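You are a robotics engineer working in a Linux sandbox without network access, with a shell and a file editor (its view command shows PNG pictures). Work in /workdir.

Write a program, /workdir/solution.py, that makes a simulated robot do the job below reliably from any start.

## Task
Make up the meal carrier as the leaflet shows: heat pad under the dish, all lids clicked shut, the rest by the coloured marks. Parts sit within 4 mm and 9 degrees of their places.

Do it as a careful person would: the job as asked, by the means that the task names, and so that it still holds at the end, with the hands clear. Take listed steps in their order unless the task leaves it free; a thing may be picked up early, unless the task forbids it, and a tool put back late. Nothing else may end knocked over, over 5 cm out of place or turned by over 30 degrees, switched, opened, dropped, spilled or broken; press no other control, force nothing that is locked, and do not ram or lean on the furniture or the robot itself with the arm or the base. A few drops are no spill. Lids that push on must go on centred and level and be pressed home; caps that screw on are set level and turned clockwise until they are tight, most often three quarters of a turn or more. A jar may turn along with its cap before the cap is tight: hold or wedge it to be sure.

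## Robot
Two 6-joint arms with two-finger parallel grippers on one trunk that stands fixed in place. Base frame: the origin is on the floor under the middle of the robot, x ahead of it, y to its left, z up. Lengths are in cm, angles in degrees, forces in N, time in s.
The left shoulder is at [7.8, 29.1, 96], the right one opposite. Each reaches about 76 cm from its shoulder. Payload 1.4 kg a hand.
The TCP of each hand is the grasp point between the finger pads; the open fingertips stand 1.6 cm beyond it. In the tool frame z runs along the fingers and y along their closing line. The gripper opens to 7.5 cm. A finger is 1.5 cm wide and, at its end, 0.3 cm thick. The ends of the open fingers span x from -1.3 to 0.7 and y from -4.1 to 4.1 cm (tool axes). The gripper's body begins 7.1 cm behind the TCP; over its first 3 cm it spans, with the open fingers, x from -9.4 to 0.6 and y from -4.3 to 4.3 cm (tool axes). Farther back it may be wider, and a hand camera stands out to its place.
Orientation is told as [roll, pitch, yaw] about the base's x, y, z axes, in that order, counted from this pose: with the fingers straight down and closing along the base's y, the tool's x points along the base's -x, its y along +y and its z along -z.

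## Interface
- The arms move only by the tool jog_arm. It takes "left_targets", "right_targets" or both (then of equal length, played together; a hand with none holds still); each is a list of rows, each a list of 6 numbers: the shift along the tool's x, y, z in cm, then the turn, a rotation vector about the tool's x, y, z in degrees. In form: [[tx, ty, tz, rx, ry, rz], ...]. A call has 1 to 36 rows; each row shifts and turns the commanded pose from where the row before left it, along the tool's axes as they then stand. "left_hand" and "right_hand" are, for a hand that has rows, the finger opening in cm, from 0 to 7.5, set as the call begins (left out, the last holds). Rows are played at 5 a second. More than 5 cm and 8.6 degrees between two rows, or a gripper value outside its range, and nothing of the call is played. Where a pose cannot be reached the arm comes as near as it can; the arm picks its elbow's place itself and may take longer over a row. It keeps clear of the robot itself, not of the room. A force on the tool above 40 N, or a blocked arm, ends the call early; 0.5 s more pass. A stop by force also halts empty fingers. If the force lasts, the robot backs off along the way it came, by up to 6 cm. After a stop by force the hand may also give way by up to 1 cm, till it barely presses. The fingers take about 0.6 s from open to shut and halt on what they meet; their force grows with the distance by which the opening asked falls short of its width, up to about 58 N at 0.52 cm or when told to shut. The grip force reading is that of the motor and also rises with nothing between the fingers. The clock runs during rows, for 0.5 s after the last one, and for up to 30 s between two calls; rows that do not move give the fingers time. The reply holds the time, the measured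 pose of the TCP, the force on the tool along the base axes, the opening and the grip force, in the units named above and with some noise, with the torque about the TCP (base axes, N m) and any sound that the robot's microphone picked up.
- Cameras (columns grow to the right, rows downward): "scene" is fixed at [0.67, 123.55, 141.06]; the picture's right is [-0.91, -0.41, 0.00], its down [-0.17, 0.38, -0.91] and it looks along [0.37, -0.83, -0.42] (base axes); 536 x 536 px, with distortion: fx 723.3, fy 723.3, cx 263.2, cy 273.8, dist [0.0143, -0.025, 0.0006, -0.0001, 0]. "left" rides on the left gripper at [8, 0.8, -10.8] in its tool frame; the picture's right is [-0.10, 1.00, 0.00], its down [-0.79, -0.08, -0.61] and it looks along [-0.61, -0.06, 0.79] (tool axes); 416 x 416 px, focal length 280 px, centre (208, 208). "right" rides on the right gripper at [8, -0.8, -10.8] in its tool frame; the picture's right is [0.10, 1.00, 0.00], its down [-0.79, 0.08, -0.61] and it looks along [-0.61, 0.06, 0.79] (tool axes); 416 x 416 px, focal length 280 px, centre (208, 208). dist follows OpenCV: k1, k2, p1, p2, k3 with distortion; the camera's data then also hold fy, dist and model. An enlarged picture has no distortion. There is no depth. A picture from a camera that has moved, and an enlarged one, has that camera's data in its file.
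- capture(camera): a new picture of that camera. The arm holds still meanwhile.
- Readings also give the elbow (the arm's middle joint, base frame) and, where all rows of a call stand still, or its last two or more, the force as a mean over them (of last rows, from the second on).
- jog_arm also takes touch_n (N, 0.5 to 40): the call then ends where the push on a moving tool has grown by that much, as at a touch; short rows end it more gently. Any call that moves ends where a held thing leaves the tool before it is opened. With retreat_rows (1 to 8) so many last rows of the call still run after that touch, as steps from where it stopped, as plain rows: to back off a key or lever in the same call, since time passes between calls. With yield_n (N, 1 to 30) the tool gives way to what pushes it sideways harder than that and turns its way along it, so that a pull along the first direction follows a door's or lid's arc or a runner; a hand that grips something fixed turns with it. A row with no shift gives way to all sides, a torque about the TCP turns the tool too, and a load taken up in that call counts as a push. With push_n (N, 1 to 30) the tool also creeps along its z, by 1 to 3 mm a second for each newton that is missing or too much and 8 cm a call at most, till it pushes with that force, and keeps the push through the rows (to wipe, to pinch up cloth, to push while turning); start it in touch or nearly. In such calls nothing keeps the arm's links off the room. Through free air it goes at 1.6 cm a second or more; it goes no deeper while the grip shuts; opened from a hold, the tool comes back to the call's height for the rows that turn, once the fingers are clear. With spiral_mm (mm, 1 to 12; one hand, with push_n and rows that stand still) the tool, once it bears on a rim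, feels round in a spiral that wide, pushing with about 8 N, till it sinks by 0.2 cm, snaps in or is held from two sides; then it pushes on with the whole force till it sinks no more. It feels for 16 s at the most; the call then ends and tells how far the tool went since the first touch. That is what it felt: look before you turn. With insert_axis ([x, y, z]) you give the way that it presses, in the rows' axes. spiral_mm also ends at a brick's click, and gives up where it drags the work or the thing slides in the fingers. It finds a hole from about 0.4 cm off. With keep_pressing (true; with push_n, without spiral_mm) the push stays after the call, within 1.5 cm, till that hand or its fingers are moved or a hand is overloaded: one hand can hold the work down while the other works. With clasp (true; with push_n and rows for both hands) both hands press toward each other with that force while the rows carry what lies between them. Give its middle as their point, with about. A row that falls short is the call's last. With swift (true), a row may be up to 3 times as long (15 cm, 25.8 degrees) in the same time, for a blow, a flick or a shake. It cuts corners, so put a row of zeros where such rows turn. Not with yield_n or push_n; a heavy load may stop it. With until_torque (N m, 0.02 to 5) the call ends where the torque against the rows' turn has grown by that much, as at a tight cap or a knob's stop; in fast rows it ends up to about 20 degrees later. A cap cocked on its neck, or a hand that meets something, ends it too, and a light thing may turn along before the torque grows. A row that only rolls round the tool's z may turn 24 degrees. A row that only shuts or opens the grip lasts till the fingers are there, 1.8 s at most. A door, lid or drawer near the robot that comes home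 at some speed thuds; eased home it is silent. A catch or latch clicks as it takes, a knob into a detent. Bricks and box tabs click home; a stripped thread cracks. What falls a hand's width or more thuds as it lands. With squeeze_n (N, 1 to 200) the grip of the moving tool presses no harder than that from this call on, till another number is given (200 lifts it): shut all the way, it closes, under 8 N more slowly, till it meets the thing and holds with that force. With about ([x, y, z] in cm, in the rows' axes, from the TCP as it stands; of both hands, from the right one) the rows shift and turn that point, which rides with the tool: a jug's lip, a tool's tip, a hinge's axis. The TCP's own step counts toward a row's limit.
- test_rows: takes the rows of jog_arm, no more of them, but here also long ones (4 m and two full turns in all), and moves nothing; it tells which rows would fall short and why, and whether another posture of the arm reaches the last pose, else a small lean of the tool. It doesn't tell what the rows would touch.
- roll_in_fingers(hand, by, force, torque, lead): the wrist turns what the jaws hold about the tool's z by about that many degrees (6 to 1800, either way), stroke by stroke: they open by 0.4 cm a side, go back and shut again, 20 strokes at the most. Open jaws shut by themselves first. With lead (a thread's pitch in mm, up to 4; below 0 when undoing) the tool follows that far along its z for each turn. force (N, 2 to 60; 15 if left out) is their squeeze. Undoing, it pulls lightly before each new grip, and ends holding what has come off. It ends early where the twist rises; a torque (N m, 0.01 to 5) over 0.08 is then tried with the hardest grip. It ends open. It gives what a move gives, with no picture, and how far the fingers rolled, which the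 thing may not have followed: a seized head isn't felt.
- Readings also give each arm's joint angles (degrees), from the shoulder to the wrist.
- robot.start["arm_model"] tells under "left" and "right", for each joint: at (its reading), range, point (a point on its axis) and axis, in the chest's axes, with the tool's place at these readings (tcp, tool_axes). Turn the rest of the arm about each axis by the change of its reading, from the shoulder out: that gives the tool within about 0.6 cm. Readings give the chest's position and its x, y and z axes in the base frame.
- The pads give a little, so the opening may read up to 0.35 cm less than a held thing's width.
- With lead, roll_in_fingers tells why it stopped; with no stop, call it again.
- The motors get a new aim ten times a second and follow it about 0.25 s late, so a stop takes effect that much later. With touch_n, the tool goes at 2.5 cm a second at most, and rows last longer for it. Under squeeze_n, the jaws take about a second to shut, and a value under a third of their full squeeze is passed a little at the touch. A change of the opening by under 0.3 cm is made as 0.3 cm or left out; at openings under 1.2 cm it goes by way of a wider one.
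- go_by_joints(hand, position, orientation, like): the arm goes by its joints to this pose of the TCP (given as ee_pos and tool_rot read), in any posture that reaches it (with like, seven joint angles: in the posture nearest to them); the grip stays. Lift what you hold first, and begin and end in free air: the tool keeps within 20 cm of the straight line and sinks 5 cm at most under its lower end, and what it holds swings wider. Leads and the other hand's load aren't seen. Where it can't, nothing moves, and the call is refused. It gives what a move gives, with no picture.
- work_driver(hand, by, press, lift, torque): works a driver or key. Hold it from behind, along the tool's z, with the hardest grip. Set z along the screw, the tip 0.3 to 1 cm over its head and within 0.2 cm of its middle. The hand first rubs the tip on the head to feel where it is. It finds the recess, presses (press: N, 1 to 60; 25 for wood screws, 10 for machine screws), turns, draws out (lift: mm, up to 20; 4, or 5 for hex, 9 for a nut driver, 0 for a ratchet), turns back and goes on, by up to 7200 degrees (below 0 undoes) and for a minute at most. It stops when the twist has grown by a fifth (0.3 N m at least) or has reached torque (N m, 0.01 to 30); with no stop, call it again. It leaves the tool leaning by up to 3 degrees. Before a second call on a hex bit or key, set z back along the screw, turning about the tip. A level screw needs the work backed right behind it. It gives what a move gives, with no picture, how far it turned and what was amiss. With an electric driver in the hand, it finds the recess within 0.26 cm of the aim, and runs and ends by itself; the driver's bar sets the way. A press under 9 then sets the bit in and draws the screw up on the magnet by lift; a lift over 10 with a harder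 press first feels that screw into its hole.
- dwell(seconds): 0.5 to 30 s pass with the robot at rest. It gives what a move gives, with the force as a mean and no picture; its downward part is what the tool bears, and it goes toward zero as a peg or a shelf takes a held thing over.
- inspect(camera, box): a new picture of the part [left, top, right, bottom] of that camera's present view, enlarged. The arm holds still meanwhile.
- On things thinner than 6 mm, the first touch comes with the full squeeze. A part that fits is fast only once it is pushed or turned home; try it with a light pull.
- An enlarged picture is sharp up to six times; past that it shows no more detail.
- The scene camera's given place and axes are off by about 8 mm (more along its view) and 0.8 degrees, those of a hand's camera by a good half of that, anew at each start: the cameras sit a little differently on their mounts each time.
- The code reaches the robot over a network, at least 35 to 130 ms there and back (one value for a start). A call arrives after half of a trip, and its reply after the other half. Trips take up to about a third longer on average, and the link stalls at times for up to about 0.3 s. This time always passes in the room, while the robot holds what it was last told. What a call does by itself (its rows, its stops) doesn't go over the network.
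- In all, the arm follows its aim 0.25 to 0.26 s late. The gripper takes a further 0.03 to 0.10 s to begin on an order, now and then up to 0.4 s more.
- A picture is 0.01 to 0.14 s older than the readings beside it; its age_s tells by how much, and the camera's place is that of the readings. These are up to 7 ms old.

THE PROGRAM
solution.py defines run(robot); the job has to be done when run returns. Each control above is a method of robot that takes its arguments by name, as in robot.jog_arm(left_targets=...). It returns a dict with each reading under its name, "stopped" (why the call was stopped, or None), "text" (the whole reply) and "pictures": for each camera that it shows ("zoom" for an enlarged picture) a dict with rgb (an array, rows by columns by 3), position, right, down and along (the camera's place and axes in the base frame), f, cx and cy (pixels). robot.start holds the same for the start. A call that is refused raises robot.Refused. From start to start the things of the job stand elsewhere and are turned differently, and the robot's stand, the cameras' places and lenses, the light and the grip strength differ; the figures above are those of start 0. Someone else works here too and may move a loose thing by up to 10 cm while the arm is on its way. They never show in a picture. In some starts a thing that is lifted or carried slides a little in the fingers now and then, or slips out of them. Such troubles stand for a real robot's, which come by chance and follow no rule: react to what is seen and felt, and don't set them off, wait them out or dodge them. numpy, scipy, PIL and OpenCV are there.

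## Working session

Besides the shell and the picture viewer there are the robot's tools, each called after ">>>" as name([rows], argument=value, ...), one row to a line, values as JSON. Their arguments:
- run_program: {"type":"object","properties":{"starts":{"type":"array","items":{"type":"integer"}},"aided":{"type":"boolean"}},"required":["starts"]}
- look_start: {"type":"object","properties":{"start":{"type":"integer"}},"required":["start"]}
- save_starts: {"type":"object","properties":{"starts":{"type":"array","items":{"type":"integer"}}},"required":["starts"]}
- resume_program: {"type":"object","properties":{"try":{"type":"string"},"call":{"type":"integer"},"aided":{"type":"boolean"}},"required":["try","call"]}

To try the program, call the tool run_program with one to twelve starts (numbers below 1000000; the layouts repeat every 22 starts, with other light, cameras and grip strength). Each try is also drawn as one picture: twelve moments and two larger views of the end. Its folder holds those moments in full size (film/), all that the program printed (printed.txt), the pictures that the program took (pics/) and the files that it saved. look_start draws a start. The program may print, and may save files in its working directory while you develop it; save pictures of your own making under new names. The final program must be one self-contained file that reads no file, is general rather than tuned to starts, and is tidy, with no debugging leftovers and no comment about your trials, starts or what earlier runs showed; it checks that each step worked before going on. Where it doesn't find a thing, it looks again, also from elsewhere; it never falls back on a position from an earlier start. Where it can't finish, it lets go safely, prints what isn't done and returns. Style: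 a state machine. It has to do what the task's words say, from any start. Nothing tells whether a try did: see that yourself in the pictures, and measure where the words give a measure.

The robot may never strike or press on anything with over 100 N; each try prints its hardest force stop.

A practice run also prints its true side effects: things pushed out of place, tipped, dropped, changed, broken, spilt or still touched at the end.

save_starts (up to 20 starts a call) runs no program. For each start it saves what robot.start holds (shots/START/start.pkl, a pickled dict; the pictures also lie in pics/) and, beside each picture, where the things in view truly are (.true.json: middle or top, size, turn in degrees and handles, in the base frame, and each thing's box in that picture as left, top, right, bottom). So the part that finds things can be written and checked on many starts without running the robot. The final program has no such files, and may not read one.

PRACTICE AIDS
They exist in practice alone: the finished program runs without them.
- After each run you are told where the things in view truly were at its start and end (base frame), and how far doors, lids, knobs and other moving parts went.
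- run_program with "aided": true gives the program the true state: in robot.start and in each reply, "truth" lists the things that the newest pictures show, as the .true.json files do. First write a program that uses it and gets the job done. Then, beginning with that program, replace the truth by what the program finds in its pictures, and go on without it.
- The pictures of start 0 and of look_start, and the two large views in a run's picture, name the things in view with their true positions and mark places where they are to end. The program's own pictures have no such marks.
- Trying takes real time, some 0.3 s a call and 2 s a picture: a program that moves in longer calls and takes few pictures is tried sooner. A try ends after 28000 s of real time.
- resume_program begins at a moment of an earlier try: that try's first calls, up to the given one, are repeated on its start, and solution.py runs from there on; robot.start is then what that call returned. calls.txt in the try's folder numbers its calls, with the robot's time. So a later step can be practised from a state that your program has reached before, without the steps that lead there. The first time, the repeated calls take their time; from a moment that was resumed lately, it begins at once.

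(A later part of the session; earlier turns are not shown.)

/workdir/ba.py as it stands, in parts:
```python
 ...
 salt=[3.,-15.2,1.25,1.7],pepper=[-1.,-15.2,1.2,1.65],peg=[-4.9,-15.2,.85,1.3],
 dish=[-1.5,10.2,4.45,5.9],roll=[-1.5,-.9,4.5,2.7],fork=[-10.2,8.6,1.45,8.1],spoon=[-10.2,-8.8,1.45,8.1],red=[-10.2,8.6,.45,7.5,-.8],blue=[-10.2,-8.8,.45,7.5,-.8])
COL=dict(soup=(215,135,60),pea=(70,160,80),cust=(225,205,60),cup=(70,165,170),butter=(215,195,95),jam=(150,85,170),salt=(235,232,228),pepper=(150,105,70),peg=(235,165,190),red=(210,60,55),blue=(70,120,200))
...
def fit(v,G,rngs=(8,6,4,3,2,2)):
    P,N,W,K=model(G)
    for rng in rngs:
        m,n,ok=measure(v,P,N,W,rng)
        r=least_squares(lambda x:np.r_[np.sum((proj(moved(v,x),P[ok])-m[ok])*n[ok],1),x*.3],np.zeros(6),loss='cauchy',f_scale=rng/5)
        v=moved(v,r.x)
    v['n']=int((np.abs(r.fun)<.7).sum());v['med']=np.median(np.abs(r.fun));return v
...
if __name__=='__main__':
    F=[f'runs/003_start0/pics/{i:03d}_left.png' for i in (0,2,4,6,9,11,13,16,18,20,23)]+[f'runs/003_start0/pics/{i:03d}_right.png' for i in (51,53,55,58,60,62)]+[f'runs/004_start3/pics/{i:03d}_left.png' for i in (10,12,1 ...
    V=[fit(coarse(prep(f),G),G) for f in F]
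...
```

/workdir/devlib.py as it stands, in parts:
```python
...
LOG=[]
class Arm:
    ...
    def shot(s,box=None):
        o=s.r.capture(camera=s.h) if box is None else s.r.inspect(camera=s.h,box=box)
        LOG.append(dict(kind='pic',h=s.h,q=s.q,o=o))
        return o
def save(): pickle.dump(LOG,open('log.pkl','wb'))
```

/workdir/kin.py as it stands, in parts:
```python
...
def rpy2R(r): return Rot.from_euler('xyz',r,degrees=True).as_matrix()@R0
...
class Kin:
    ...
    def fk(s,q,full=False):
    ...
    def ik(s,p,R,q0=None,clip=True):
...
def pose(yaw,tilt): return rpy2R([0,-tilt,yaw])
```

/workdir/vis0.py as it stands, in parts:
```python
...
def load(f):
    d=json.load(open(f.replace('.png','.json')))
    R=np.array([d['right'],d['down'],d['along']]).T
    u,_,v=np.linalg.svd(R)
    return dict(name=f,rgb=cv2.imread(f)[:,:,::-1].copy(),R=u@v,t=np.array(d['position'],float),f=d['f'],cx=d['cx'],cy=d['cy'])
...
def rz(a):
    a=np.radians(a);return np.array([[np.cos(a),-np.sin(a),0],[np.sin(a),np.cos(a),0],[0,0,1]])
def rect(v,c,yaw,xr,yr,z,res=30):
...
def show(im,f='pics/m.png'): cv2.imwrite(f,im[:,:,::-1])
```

View /workdir/pics/m.png

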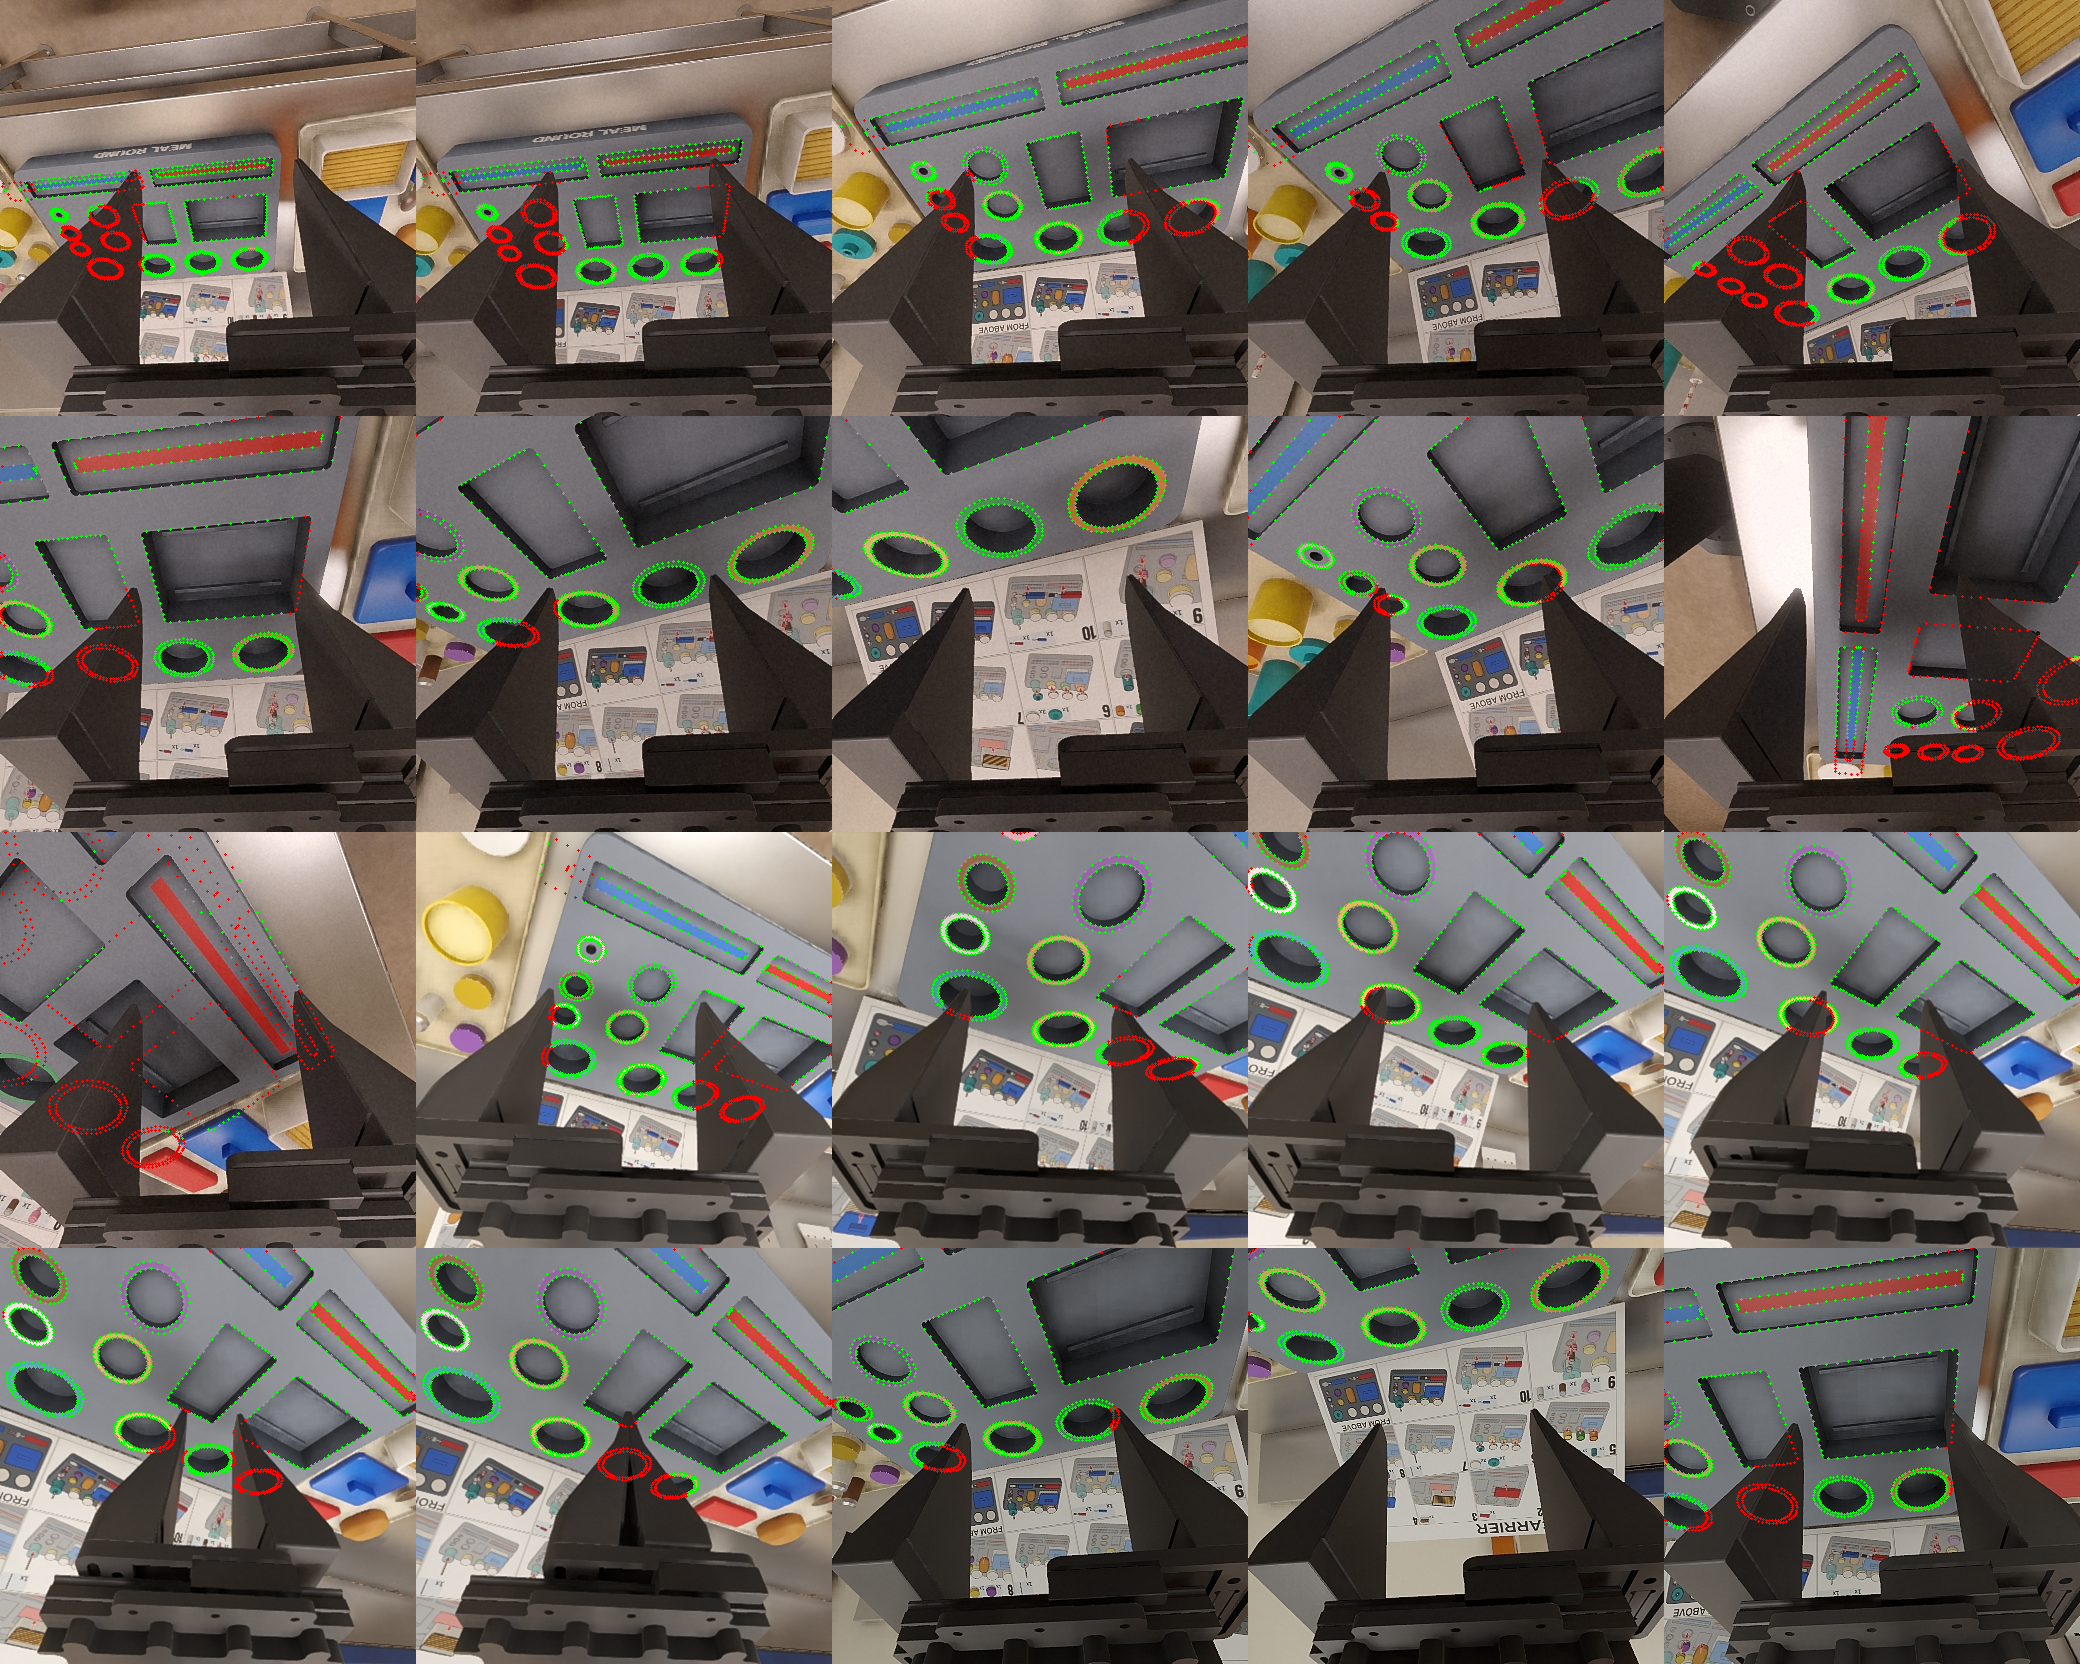

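```bash
cd /workdir; sed -i 's/spoon=\[-10.2,-8.8,1.45,8.1\]/spoon=[-10.2,-8.6,1.45,8.1]/; s/blue=\[-10.2,-8.8,.45,7.5,-.8\]/blue=[-10.2,-8.6,.45,7.5,-.8]/; s/(0,2,4,6,9,11,13,16,18,20,23)/(0,2,4,6,9,11,13,16,18,20)/' ba.py
python3 - <<'E'
import re
s=open('/workdir/ba.py').read()
i=s.index('G=dict(');j=s.index('COL=')
s=s[:i]+'''G=dict(soup=[8.6,13.5,2.62,3.12],pea=[8.6,5.2,2.62,3.12],cust=[8.6,-3.1,2.62,3.12],cup=[8.6,-12.8,2.62,3.12],butter=[1.5,-8.45,1.93,2.32],jam=[-4.15,-8.45,1.93,2.32],
 salt=[2.75,-15.1,1.22,1.6],pepper=[-1.1,-15.1,1.22,1.6],peg=[-5.15,-15.1,.92,1.3],
 dish=[-1.3,10.25,4.45,5.95],roll=[-1.3,-.85,4.5,2.7],fork=[-10.1,8.75,1.5,8.2],spoon=[-10.1,-9,1.5,8.2],red=[-10.1,8.75,.4,7.6,-.8],blue=[-10.1,-9,.4,7.6,-.8])
'''+s[j:]
open('/workdir/ba.py','w').write(s)
E
python3 ba.py | tail -16; python3 -c "
from vis0 import *
G,V=pickle.load(open('ba.pkl','rb'))
ims=[rect(V[i],np.zeros(3),0,(-15,15),(-20,20),0,24) for i in (1,2,10,16)]
show(np.vstack([np.hstack(ims[:2]),np.hstack(ims[2:])]))"
```

```text
5 0.10821885862242472 [(636, 0.13), (631, 0.1), (738, 0.09), (673, 0.1), (527, 0.08), (502, 0.09), (592, 0.11), (364, 0.12), (615, 0.11), (189, 0.13), (759, 0.11), (562, 0.11), (749, 0.11), (747, 0.12), (705, 0.1), (728, 0.1), (672, 0.1), (506, 0.12), (500, 0.1), (643, 0.14)]
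soup [ 8.6  13.5   2.63  3.12]
pea [8.58 5.21 2.62 3.12]
cust [ 8.6  -3.07  2.63  3.13]
cup [  8.59 -12.77   2.61   3.12]
butter [ 1.52 -8.43  1.94  2.32]
jam [-4.13 -8.43  1.92  2.31]
salt [  2.74 -15.1    1.24   1.62]
pepper [ -1.11 -15.1    1.21   1.6 ]
peg [ -5.14 -15.12   0.94   1.28]
dish [-1.31 10.27  4.45  5.97]
roll [-1.32 -0.85  4.53  2.72]
fork [-10.1    8.75   1.51   8.18]
spoon [-10.1   -9.04   1.51   8.17]
red [-10.1    8.75   0.4    7.58  -0.77]
blue [-10.11  -9.04   0.41   7.59  -0.75]
```

View /workdir/pics/m.png

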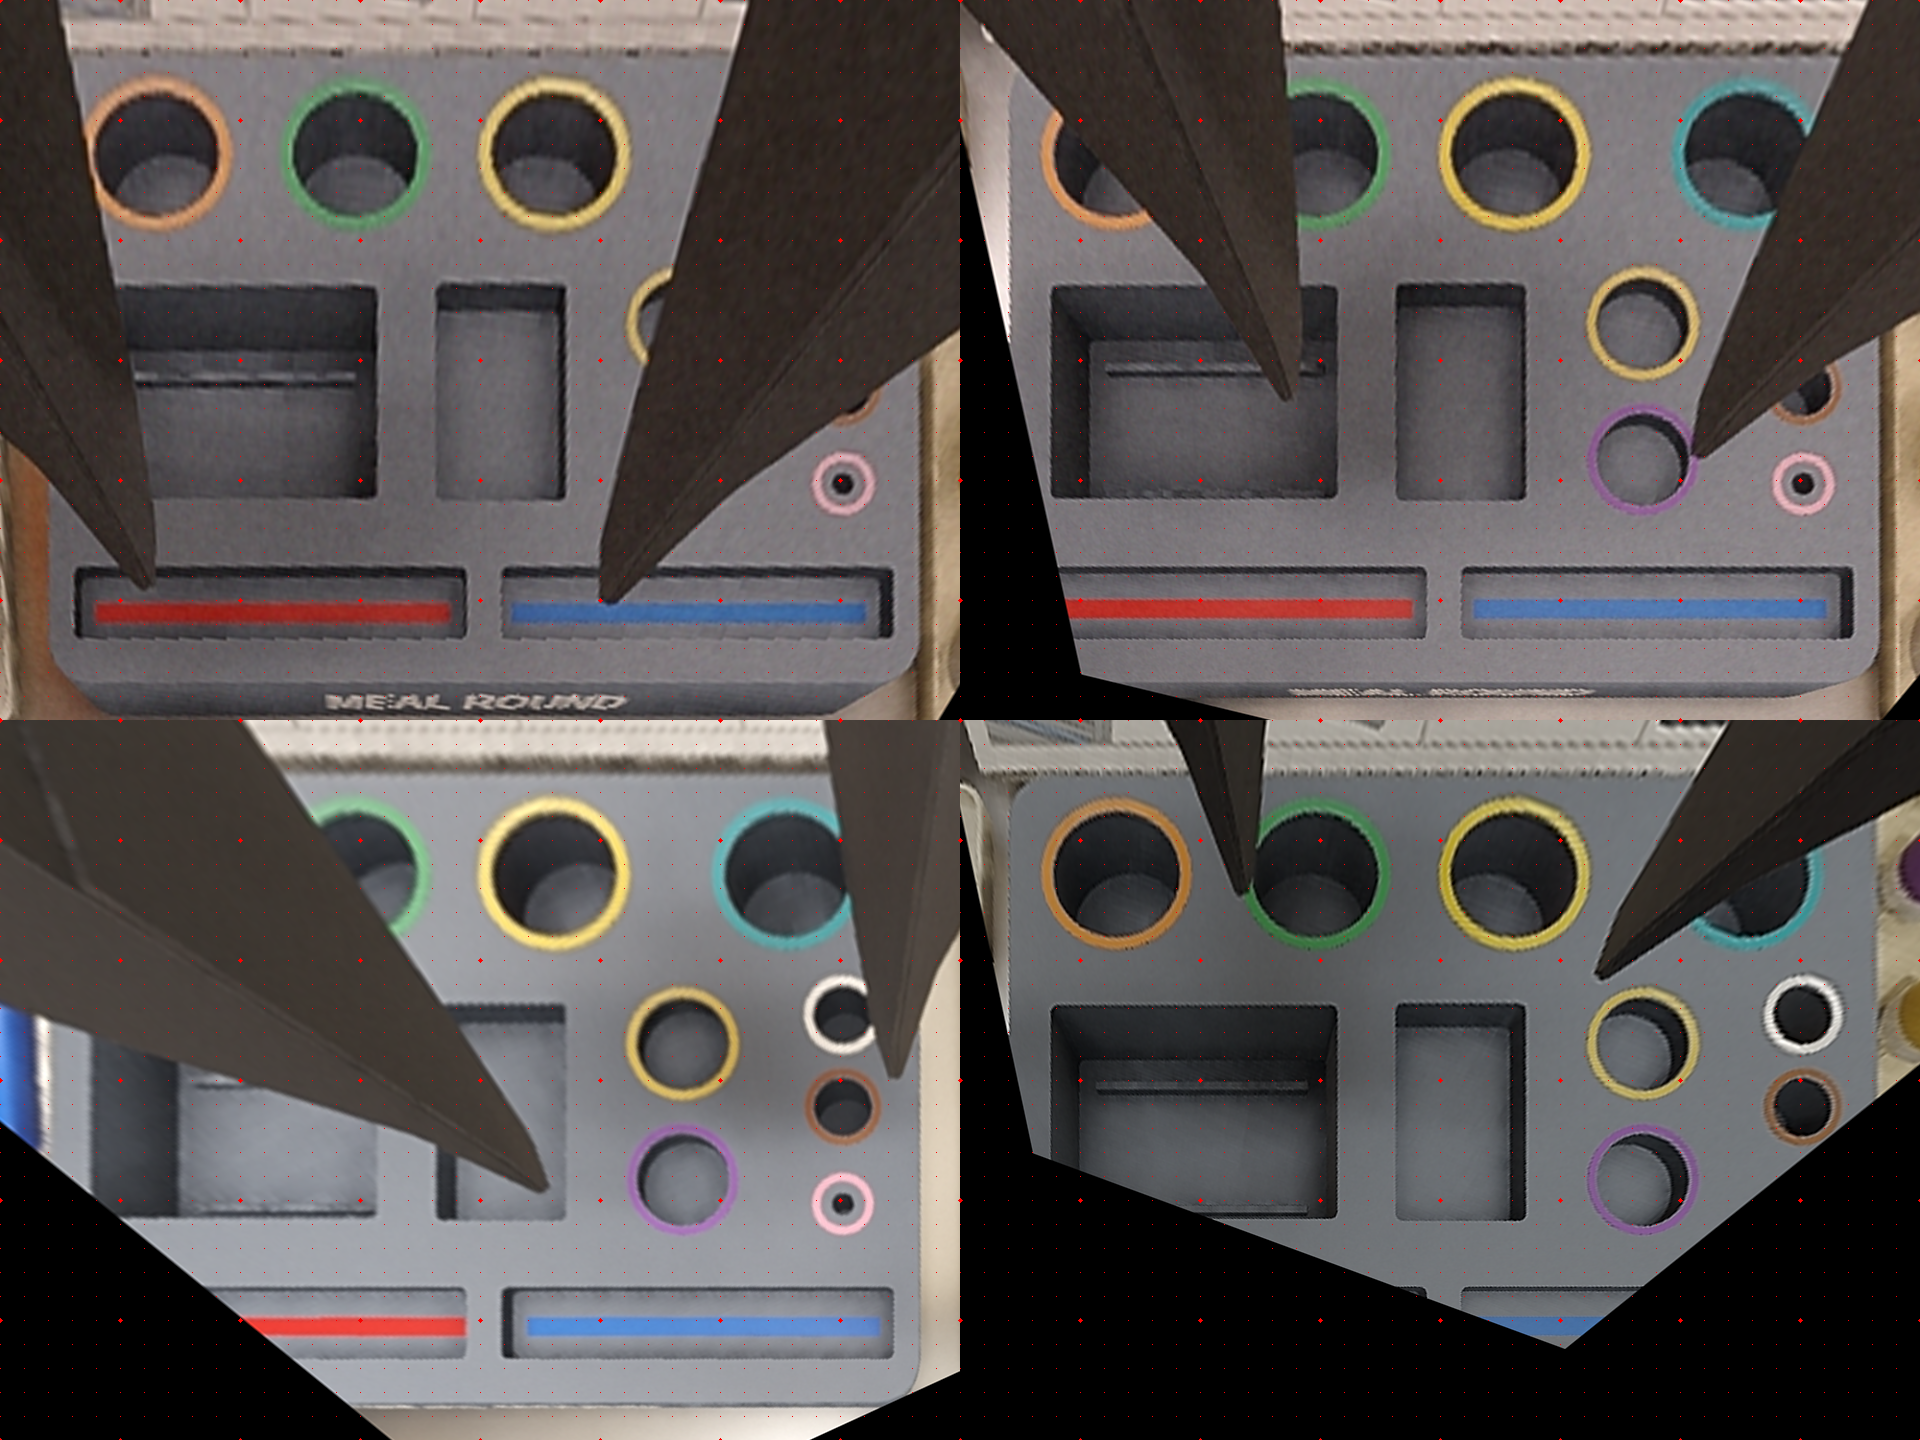

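```bash
cd /workdir; cat > err1.py <<'E'
from ba import *
from kin import *
G=dict(soup=[8.8,13.5,2.6,3.1],pea=[8.8,5.3,2.6,3.1],cust=[8.8,-2.9,2.6,3.1],cup=[8.8,-12.5,2.6,3.1],butter=[1.8,-8.2,1.9,2.3],jam=[-3.8,-8.2,1.9,2.3],
 salt=[3.,-14.8,1.2,1.6],pepper=[-.8,-14.8,1.2,1.6],peg=[-4.8,-14.8,.9,1.3],
 dish=[-1.,10.3,4.4,5.9],roll=[-1.,-.7,4.45,2.7],fork=[-9.7,8.8,1.5,8.1],spoon=[-9.7,-8.8,1.5,8.1],red=[-9.7,8.8,.4,7.5,-.77],blue=[-9.7,-8.8,.4,7.5,-.77])
if __name__=='__main__':
  G0,V=pickle.load(open('ba.pkl','rb'))
  for v in V:
    v['t']=v['t']*.99+[.3,.145,0]
    v=fit(v,G,(4,2,2))
    R=rz(-1)@v['R'];t=rz(-1)@v['t']+[51.8,5.4,79.6]
    sg=1 if 'left' in v['name'] else -1
    Rc=np.array([[-.1*sg,1,0],[-.79,-.08*sg,-.61],[-.61,-.06*sg,.79]]).T;tc=np.array([8,.8*sg,-10.8])
    tcp=-Rc.T@tc
    print(v['name'][5:],v['n'],'%.2f'%v['med'],'cam dt',t-v['t0'],'rot base',Rot.from_matrix(R@v['R0'].T).as_rotvec(degrees=True),'rot tool',Rc@Rot.from_matrix(v['R0'].T@R).as_rotvec(degrees=True),'tcp',t+R@tcp-v['t0']-v['R0']@tcp, 'at',v['t0']+v['R0']@tcp)
E
python3 err1.py
```

```text
003_start0/pics/000_left.png 639 0.13 cam dt [ 0.49 -0.42 -1.06] rot base [ 0.47 -2.76 -1.51] rot tool [-0.49 -2.74  1.56] tcp [ 0.97 -0.55 -0.67] at [ 29.28  16.17 101.18]
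003_start0/pics/002_left.png 635 0.12 cam dt [ 0.43 -0.42 -1.16] rot base [ 0.42 -2.75 -1.58] rot tool [-0.5  -2.77  1.54] tcp [ 0.93 -0.55 -0.79] at [33.53 10.57 98.16]
003_start0/pics/004_left.png 739 0.11 cam dt [ 0.52 -0.65 -1.11] rot base [ 0.26 -2.62 -1.25] rot tool [-0.59 -2.54  1.32] tcp [ 0.95 -0.78 -0.74] at [41.3   5.5  94.81]
003_start0/pics/006_left.png 675 0.13 cam dt [ 0.31 -0.98 -0.92] rot base [ 0.39 -2.26 -1.69] rot tool [-0.96 -2.    1.8 ] tcp [ 0.59 -1.15 -0.62] at [44.31  5.41 92.97]
003_start0/pics/009_left.png 527 0.10 cam dt [ 0.43 -0.9  -0.84] rot base [ 0.64 -1.93 -1.64] rot tool [-1.53 -1.4   1.59] tcp [ 0.67 -0.97 -0.67] at [42.76 18.63 92.49]
003_start0/pics/011_left.png 499 0.12 cam dt [ 0.61 -0.33 -0.84] rot base [ 0.58 -2.22 -1.47] rot tool [-0.45 -2.21  1.53] tcp [ 0.97 -0.46 -0.5 ] at [46.27 14.96 88.89]
003_start0/pics/013_left.png 576 0.14 cam dt [ 0.66 -0.75 -0.52] rot base [ 0.73 -2.06 -1.1 ] rot tool [-0.89 -1.72  1.49] tcp [ 0.84 -0.85 -0.2 ] at [50.89 10.74 88.12]
003_start0/pics/016_left.png 364 0.17 cam dt [ 0.71 -0.7  -0.22] rot base [ 0.92 -1.97 -0.88] rot tool [-0.74 -1.7   1.44] tcp [ 0.84 -0.79  0.13] at [56.76 14.86 88.3 ]
003_start0/pics/018_left.png 596 0.17 cam dt [ 0.37 -1.15 -0.61] rot base [ 0.59 -2.23 -1.52] rot tool [-1.11 -1.66  1.92] tcp [ 0.52 -1.31 -0.32] at [49.24  2.41 89.02]
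003_start0/pics/020_left.png 192 0.13 cam dt [-0.34 -1.31 -0.61] rot base [ 0.6  -1.92 -1.77] rot tool [-2.04  0.24  1.72] tcp [-0.21 -1.22 -0.67] at [42.81 12.32 85.29]
003_start0/pics/051_right.png 760 0.15 cam dt [0.36 0.08 0.29] rot base [ 1.07 -0.45 -1.17] rot tool [-0.84 -0.81  1.17] tcp [0.52 0.12 0.42] at [44.12 -7.7  92.65]
003_start0/pics/053_right.png 553 0.18 cam dt [0.17 0.12 0.41] rot base [ 0.94  0.17 -0.67] rot tool [-0.66 -0.26  0.93] tcp [0.22 0.13 0.47] at [51.43 -5.59 87.57]
003_start0/pics/055_right.png 751 0.17 cam dt [0.31 0.21 0.43] rot base [ 1.09 -0.06 -0.53] rot tool [-0.74 -0.62  0.75] tcp [0.38 0.29 0.56] at [47.55  1.28 91.03]
003_start0/pics/058_right.png 745 0.17 cam dt [0.33 0.26 0.47] rot base [ 0.94  0.07 -0.63] rot tool [-0.68 -0.43  0.81] tcp [0.39 0.31 0.56] at [47.16  0.98 90.57]
003_start0/pics/060_right.png 703 0.16 cam dt [0.31 0.25 0.43] rot base [ 0.94  0.07 -0.62] rot tool [-0.68 -0.42  0.79] tcp [0.37 0.29 0.52] at [47.18  0.97 90.58]
003_start0/pics/062_right.png 723 0.15 cam dt [0.33 0.24 0.46] rot base [ 0.86  0.12 -0.66] rot tool [-0.64 -0.33  0.82] tcp [0.38 0.27 0.53] at [47.04  0.89 90.3 ]
004_start3/pics/010_left.png 671 0.13 cam dt [ 0.48 -0.08  0.15] rot base [ 0.6   1.08 -0.5 ] rot tool [-0.13  1.22  0.54] tcp [ 0.3  -0.09 -0.09] at [49.05  9.64 90.44]
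004_start3/pics/012_left.png 500 0.15 cam dt [0.43 0.2  0.1 ] rot base [ 0.81  1.12 -0.3 ] rot tool [-0.22  1.26  0.63] tcp [ 0.36  0.17 -0.2 ] at [50.01 10.1  95.11]
004_start3/pics/019_left.png 494 0.12 cam dt [ 0.7  -0.02 -0.01] rot base [ 0.62  0.67 -0.55] rot tool [-0.6   0.68  0.57] tcp [ 0.56  0.02 -0.12] at [47.07 15.05 89.46]
004_start3/pics/023_left.png 644 0.17 cam dt [ 0.2  -0.15 -0.03] rot base [ 0.79  0.48 -0.05] rot tool [0.31 0.87 0.07] tcp [ 0.1   0.   -0.15] at [50.35 12.29 89.07]
```

```bash
cd /workdir; cat >> devlib.py <<'E'
class JArm(Arm):
    def __init__(s,robot,h):
        super().__init__(robot,h); s.c=s.K.ik(s.p,s.R,s.q)[0]
    def rows(s,cs):
        rows=[];p,R=s.K.fk(s.c)
        for c in cs:
            p2,R2=s.K.fk(c)
            rows.append([float(x) for x in np.r_[R.T@(p2-p),Rot.from_matrix(R.T@R2).as_rotvec(degrees=True)]]);p,R=p2,R2
        return rows
    def goj(s,c,n=None,still=2,tag='',quiet=False,**k):
        c=np.array(c,float)
        if n is None:
            p,R=s.K.fk(s.c);p2,R2=s.K.fk(c)
            n=int(max(1,np.ceil(np.linalg.norm(p2-p)/3),np.ceil(np.abs(c-s.c).max()/5),np.ceil(np.degrees(Rot.from_matrix(R.T@R2).magnitude())/6)))
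        rows=s.rows([s.c+(c-s.c)*(i+1)/n for i in range(n)])+[[0]*6]*still
        o=s.r.jog_arm(**{s.h+'_targets':rows},**k); s.c=c
        s.read(o,tag,quiet); return o
    def read(s,o,tag='',quiet=False):
        s.q=np.array(o[s.h+'_joint angles'])[J]
        s.mp=np.array(o[s.h+'_ee_pos']); s.mR=rpy2R(o[s.h+'_tool_rot'])
        extra=[l for l in o['text'].split('\n') if not l.startswith(('left_','right_','chest','time_s')) and 'joints allow' not in l]
        if not quiet: print(tag,s.h,'t',o['time_s'],'p',s.mp,'dq',s.q-s.c,'F',o[s.h+'_ft_force'],o['stopped'],extra)
        LOG.append(dict(kind='go',tag=tag,h=s.h,c=s.c.copy(),o={k:v for k,v in o.items() if k!='pictures'}))
    def to(s,p,R,**k):
        c,e=s.K.ik(np.array(p,float),R,s.K.at)
        if e>.01 or c[2]<22 or abs(c[3])>85: print('skip',p,c,e);return None
        return s.goj(c,**k)
E
cat > solution.py <<'E'
exec(open('/workdir/devlib.py').read())
def run(robot):
    L=JArm(robot,'left');Rr=JArm(robot,'right')
    rng=np.random.default_rng(1)
    L.to([50,10,88],pose(-20,18)); c0=L.c.copy()
    for j in range(6):
        st=0.15 if j==0 else 0.3
        for k,d in enumerate([1]*12+[-1]*20+[1]*8):
            c=L.c.copy();c[j]+=d*st
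            L.goj(c,tag=f'j{j}',quiet=True,still=1)
            if k in (11,31): L.shot()
    for i in range(24):
        p=np.array([rng.uniform(42,57),rng.uniform(0,22),rng.uniform(86,93)]);az=np.degrees(np.arctan2(p[1]-30,p[0]-6))
        if L.to(p,pose(rng.uniform(-70,15),rng.uniform(5,35)),tag='r'): L.shot()
    L.to([40,30,94],pose(0,10))
    for i in range(24):
        p=np.array([rng.uniform(42,56),rng.uniform(-14,0),rng.uniform(88,93)])
        if Rr.to(p,pose(rng.uniform(5,60),rng.uniform(5,35)),tag='r'): Rr.shot()
    Rr.to([40,-25,94],pose(0,10))
    L.to([50,5,85],pose(-20,15),left_hand=0,tag='t')
    print(robot.test_rows(left_targets=[[0,0,-30,0,0,0]])['text'])
    p,R=L.K.fk(L.c)
    L.to([44.5,5,83],pose(-20,10),tag='t');L.shot()
    L.to([44.5,5,78],pose(-20,10),tag='touch',touch_n=4,n=10,still=0)
    for i in range(3): L.goj(L.c,tag='rest')
    L.shot()
    L.to([44.5,5,77],pose(-20,10),tag='more')
    L.to([44.5,5,76],pose(-20,10),tag='more');L.shot()
    L.to([44.5,5,74],pose(-20,10),tag='more');L.shot()
    L.to([44.5,5,84],pose(-20,10),tag='up')
    L.to([44.5,5,82],pose(-20,10),tag='down')
    o=robot.go_by_joints(hand='left',position=[48,10,88],orientation=[0,-15,-20]);L.c=L.K.ik(np.array([48,10,88.]),pose(-20,15))[0];L.read(o,'gbj');print(o['text'])
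    L.to([48,10,85],pose(-20,15),tag='down')
    L.to([48,10,88],pose(-20,15),tag='up')
    save()
E
```

```text
(no output)
```

>>> run_program(starts=[6])

```text
start 6: the program ran to its end; ended at 383 s after 354 calls; force stops 0; side effects: none; picture: runs/005_start6/film.png
truly, at the start (base frame, cm): meal carrier middle [51.8, 5.4, 77.8], turned -91.0 degrees; heat pad middle [63.8, 33.1, 77.2], turned -91.0 degrees; dinner dish middle [43.1, 33.5, 78.7], turned -91.0 degrees; finger roll middle [62.3, 45.5, 78.4], turned -91.0 degrees; easy grip fork middle [46.8, 48.2, 77.4], turned -1.0 degrees; easy grip spoon middle [46.7, 43.0, 77.4], turned -1.0 degrees; soup pot middle [48.9, -27.6, 78.9], turned -91.0 degrees; pea pot middle [48.8, -35.9, 78.9], turned -91.0 degrees; custard pot middle [49.0, -19.3, 78.9], turned -91.0 degrees; feeding cup middle [57.1, -36.0, 80.4], turned -91.0 degrees; drinking straw middle [64.5, -36.8, 83.1], turned -91.0 degrees; butter portion middle [56.5, -18.7, 77.3], turned -91.0 degrees; jam portion middle [63.3, -18.8, 77.3], turned -91.0 degrees; little salt pot middle [60.4, -23.0, 78.6], turned -91.0 degrees; little pepper pot middle [64.6, -26.0, 78.6], turned -91.0 degrees; diet peg middle [64.6, -31.3, 78.3], turned -91.0 degrees
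truly, at the end (base frame, cm): meal carrier middle [51.8, 5.4, 77.8], turned -91.0 degrees; heat pad middle [63.8, 33.1, 77.2], turned -91.0 degrees; dinner dish middle [43.1, 33.5, 78.7], turned -91.0 degrees; finger roll middle [62.3, 45.5, 78.4], turned -91.0 degrees; easy grip fork middle [46.8, 48.2, 77.4], turned -1.0 degrees; easy grip spoon middle [46.7, 43.0, 77.4], turned -1.0 degrees; soup pot middle [48.9, -27.6, 78.9], turned -91.0 degrees; pea pot middle [48.8, -35.9, 78.9], turned -91.0 degrees; custard pot middle [49.0, -19.3, 78.9], turned -91.0 degrees; feeding cup middle [57.1, -36.0, 80.4], turned -91.0 degrees; drinking straw middle [64.5, -36.8, 83.1], turned -91.0 degrees; butter portion middle [56.5, -18.7, 77.3], turned -91.0 degrees; jam portion middle [63.3, -18.8, 77.3], turned -91.0 degrees; little salt pot middle [60.4, -23.0, 78.6], turned -91.0 degrees; little pepper pot middle [64.6, -26.0, 78.6], turned -91.0 degrees; diet peg middle [64.6, -31.3, 78.3], turned -91.0 degrees
he last pose from here; it does with the tool turned by [-10.0, -28.0, 0.0] degrees about the base axes)
t left t 366.8 p [44.06  5.36 81.63] dq [-0.21  2.11 -0.68  0.82 -0.67 -0.72] F [11.1, -6.4, -1.9] None []
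touch left t 368.5 p [43.98  5.46 81.36] dq [-0.31 -2.24 -3.78  8.18 -0.67 -0.72] F [0.3, 0.5, 1.7] stopped in row 5 (left hand): the force on the tool changed by as much as was asked; the commanded pose now lies on the row's line, as far along as the tool got ["stopped in row 5 (left hand): the force on the tool changed by as much as was asked; the commanded pose now lies on the row's line, as far along as the tool got"]
rest left t 369.7 p [43.98  5.46 81.36] dq [-0.31 -2.24 -3.78  8.28 -0.67 -0.72] F [-0.6, 0.4, 0.0] None []
rest left t 370.9 p [43.98  5.46 81.36] dq [-0.31 -2.24 -3.78  8.28 -0.67 -0.72] F [-0.1, -0.5, -0.1] None []
rest left t 372.1 p [43.97  5.46 81.36] dq [-0.31 -2.24 -3.78  8.28 -0.67 -0.72] F [0.3, 0.5, -0.1] None []
more left t 373.4 p [43.98  5.48 81.33] dq [-0.31 -3.23 -4.27  9.76 -0.67 -0.72] F [2.3, -1.9, 3.9] None []
more left t 374.7 p [43.94  5.45 81.31] dq [-0.31 -4.29 -4.65 11.19 -0.67 -0.72] F [6.0, -3.8, 8.3] None []
more left t 376.0 p [43.92  5.44 81.19] dq [-0.21 -7.05 -4.42 13.12 -0.67 -0.62] F [5.3, -3.6, 16.5] None []
up left t 377.9 p [43.75  5.61 85.34] dq [-0.31  1.82 -6.13  8.67 -0.67 -0.82] F [-0.3, 0.0, -4.7] None []
down left t 379.2 p [43.92  5.48 84.76] dq [-0.31  0.43 -7.1  10.12 -0.67 -0.72] F [8.4, -5.7, 0.4] None []
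gbj left t 380.1 p [47.77 10.36 87.12] dq [-0.38  2.02 -1.53  2.05  0.09  1.51] F [9.8, -3.5, 1.1] None []
time_s: 380.1
left_ee_pos: [47.77, 10.36, 87.12]
left_tool_rot: [0.0, -12.6, -18.2]
left_ft_force: [9.8, -3.5, 1.1]
left_torque: [-0.11, 0.17, 0.09]
left_grip_width: 0.0
left_finger_force: 42.2
left_joint angles: [25.1, 43.7, 0.0, 68.2, 55.7, 91.5, 6.8]
left_elbow: [24.31, 21.39, 115.09]
right_ee_pos: [39.88, -24.54, 92.76]
right_tool_rot: [0.8, -8.2, 1.2]
right_ft_force: [-0.1, 0.1, 0.1]
right_torque: [-0.01, 0.02, -0.03]
right_grip_width: 7.5
right_finger_force: 0.1
right_joint angles: [8.3, 18.2, 0.0, 94.5, 59.0, 90.2, 7.1]
right_elbow: [16.1, -28.49, 121.1]
chest position: [0.01, -0.0, 95.99]
chest axes: [[1.0, 0.0, 0.0], [0.0, 1.0, -0.0001], [0.0, 0.0001, 1.0]]
down left t 381.5 p [48.06 10.22 85.25] dq [-0.28  0.31 -1.25  1.47  0.09  0.71] F [5.2, -2.4, 1.3] None []
up left t 382.9 p [47.61 10.45 85.9 ] dq [-0.38  1.82  1.57 -1.15  0.09  0.71] F [0.3, 0.4, -3.7] None []
```

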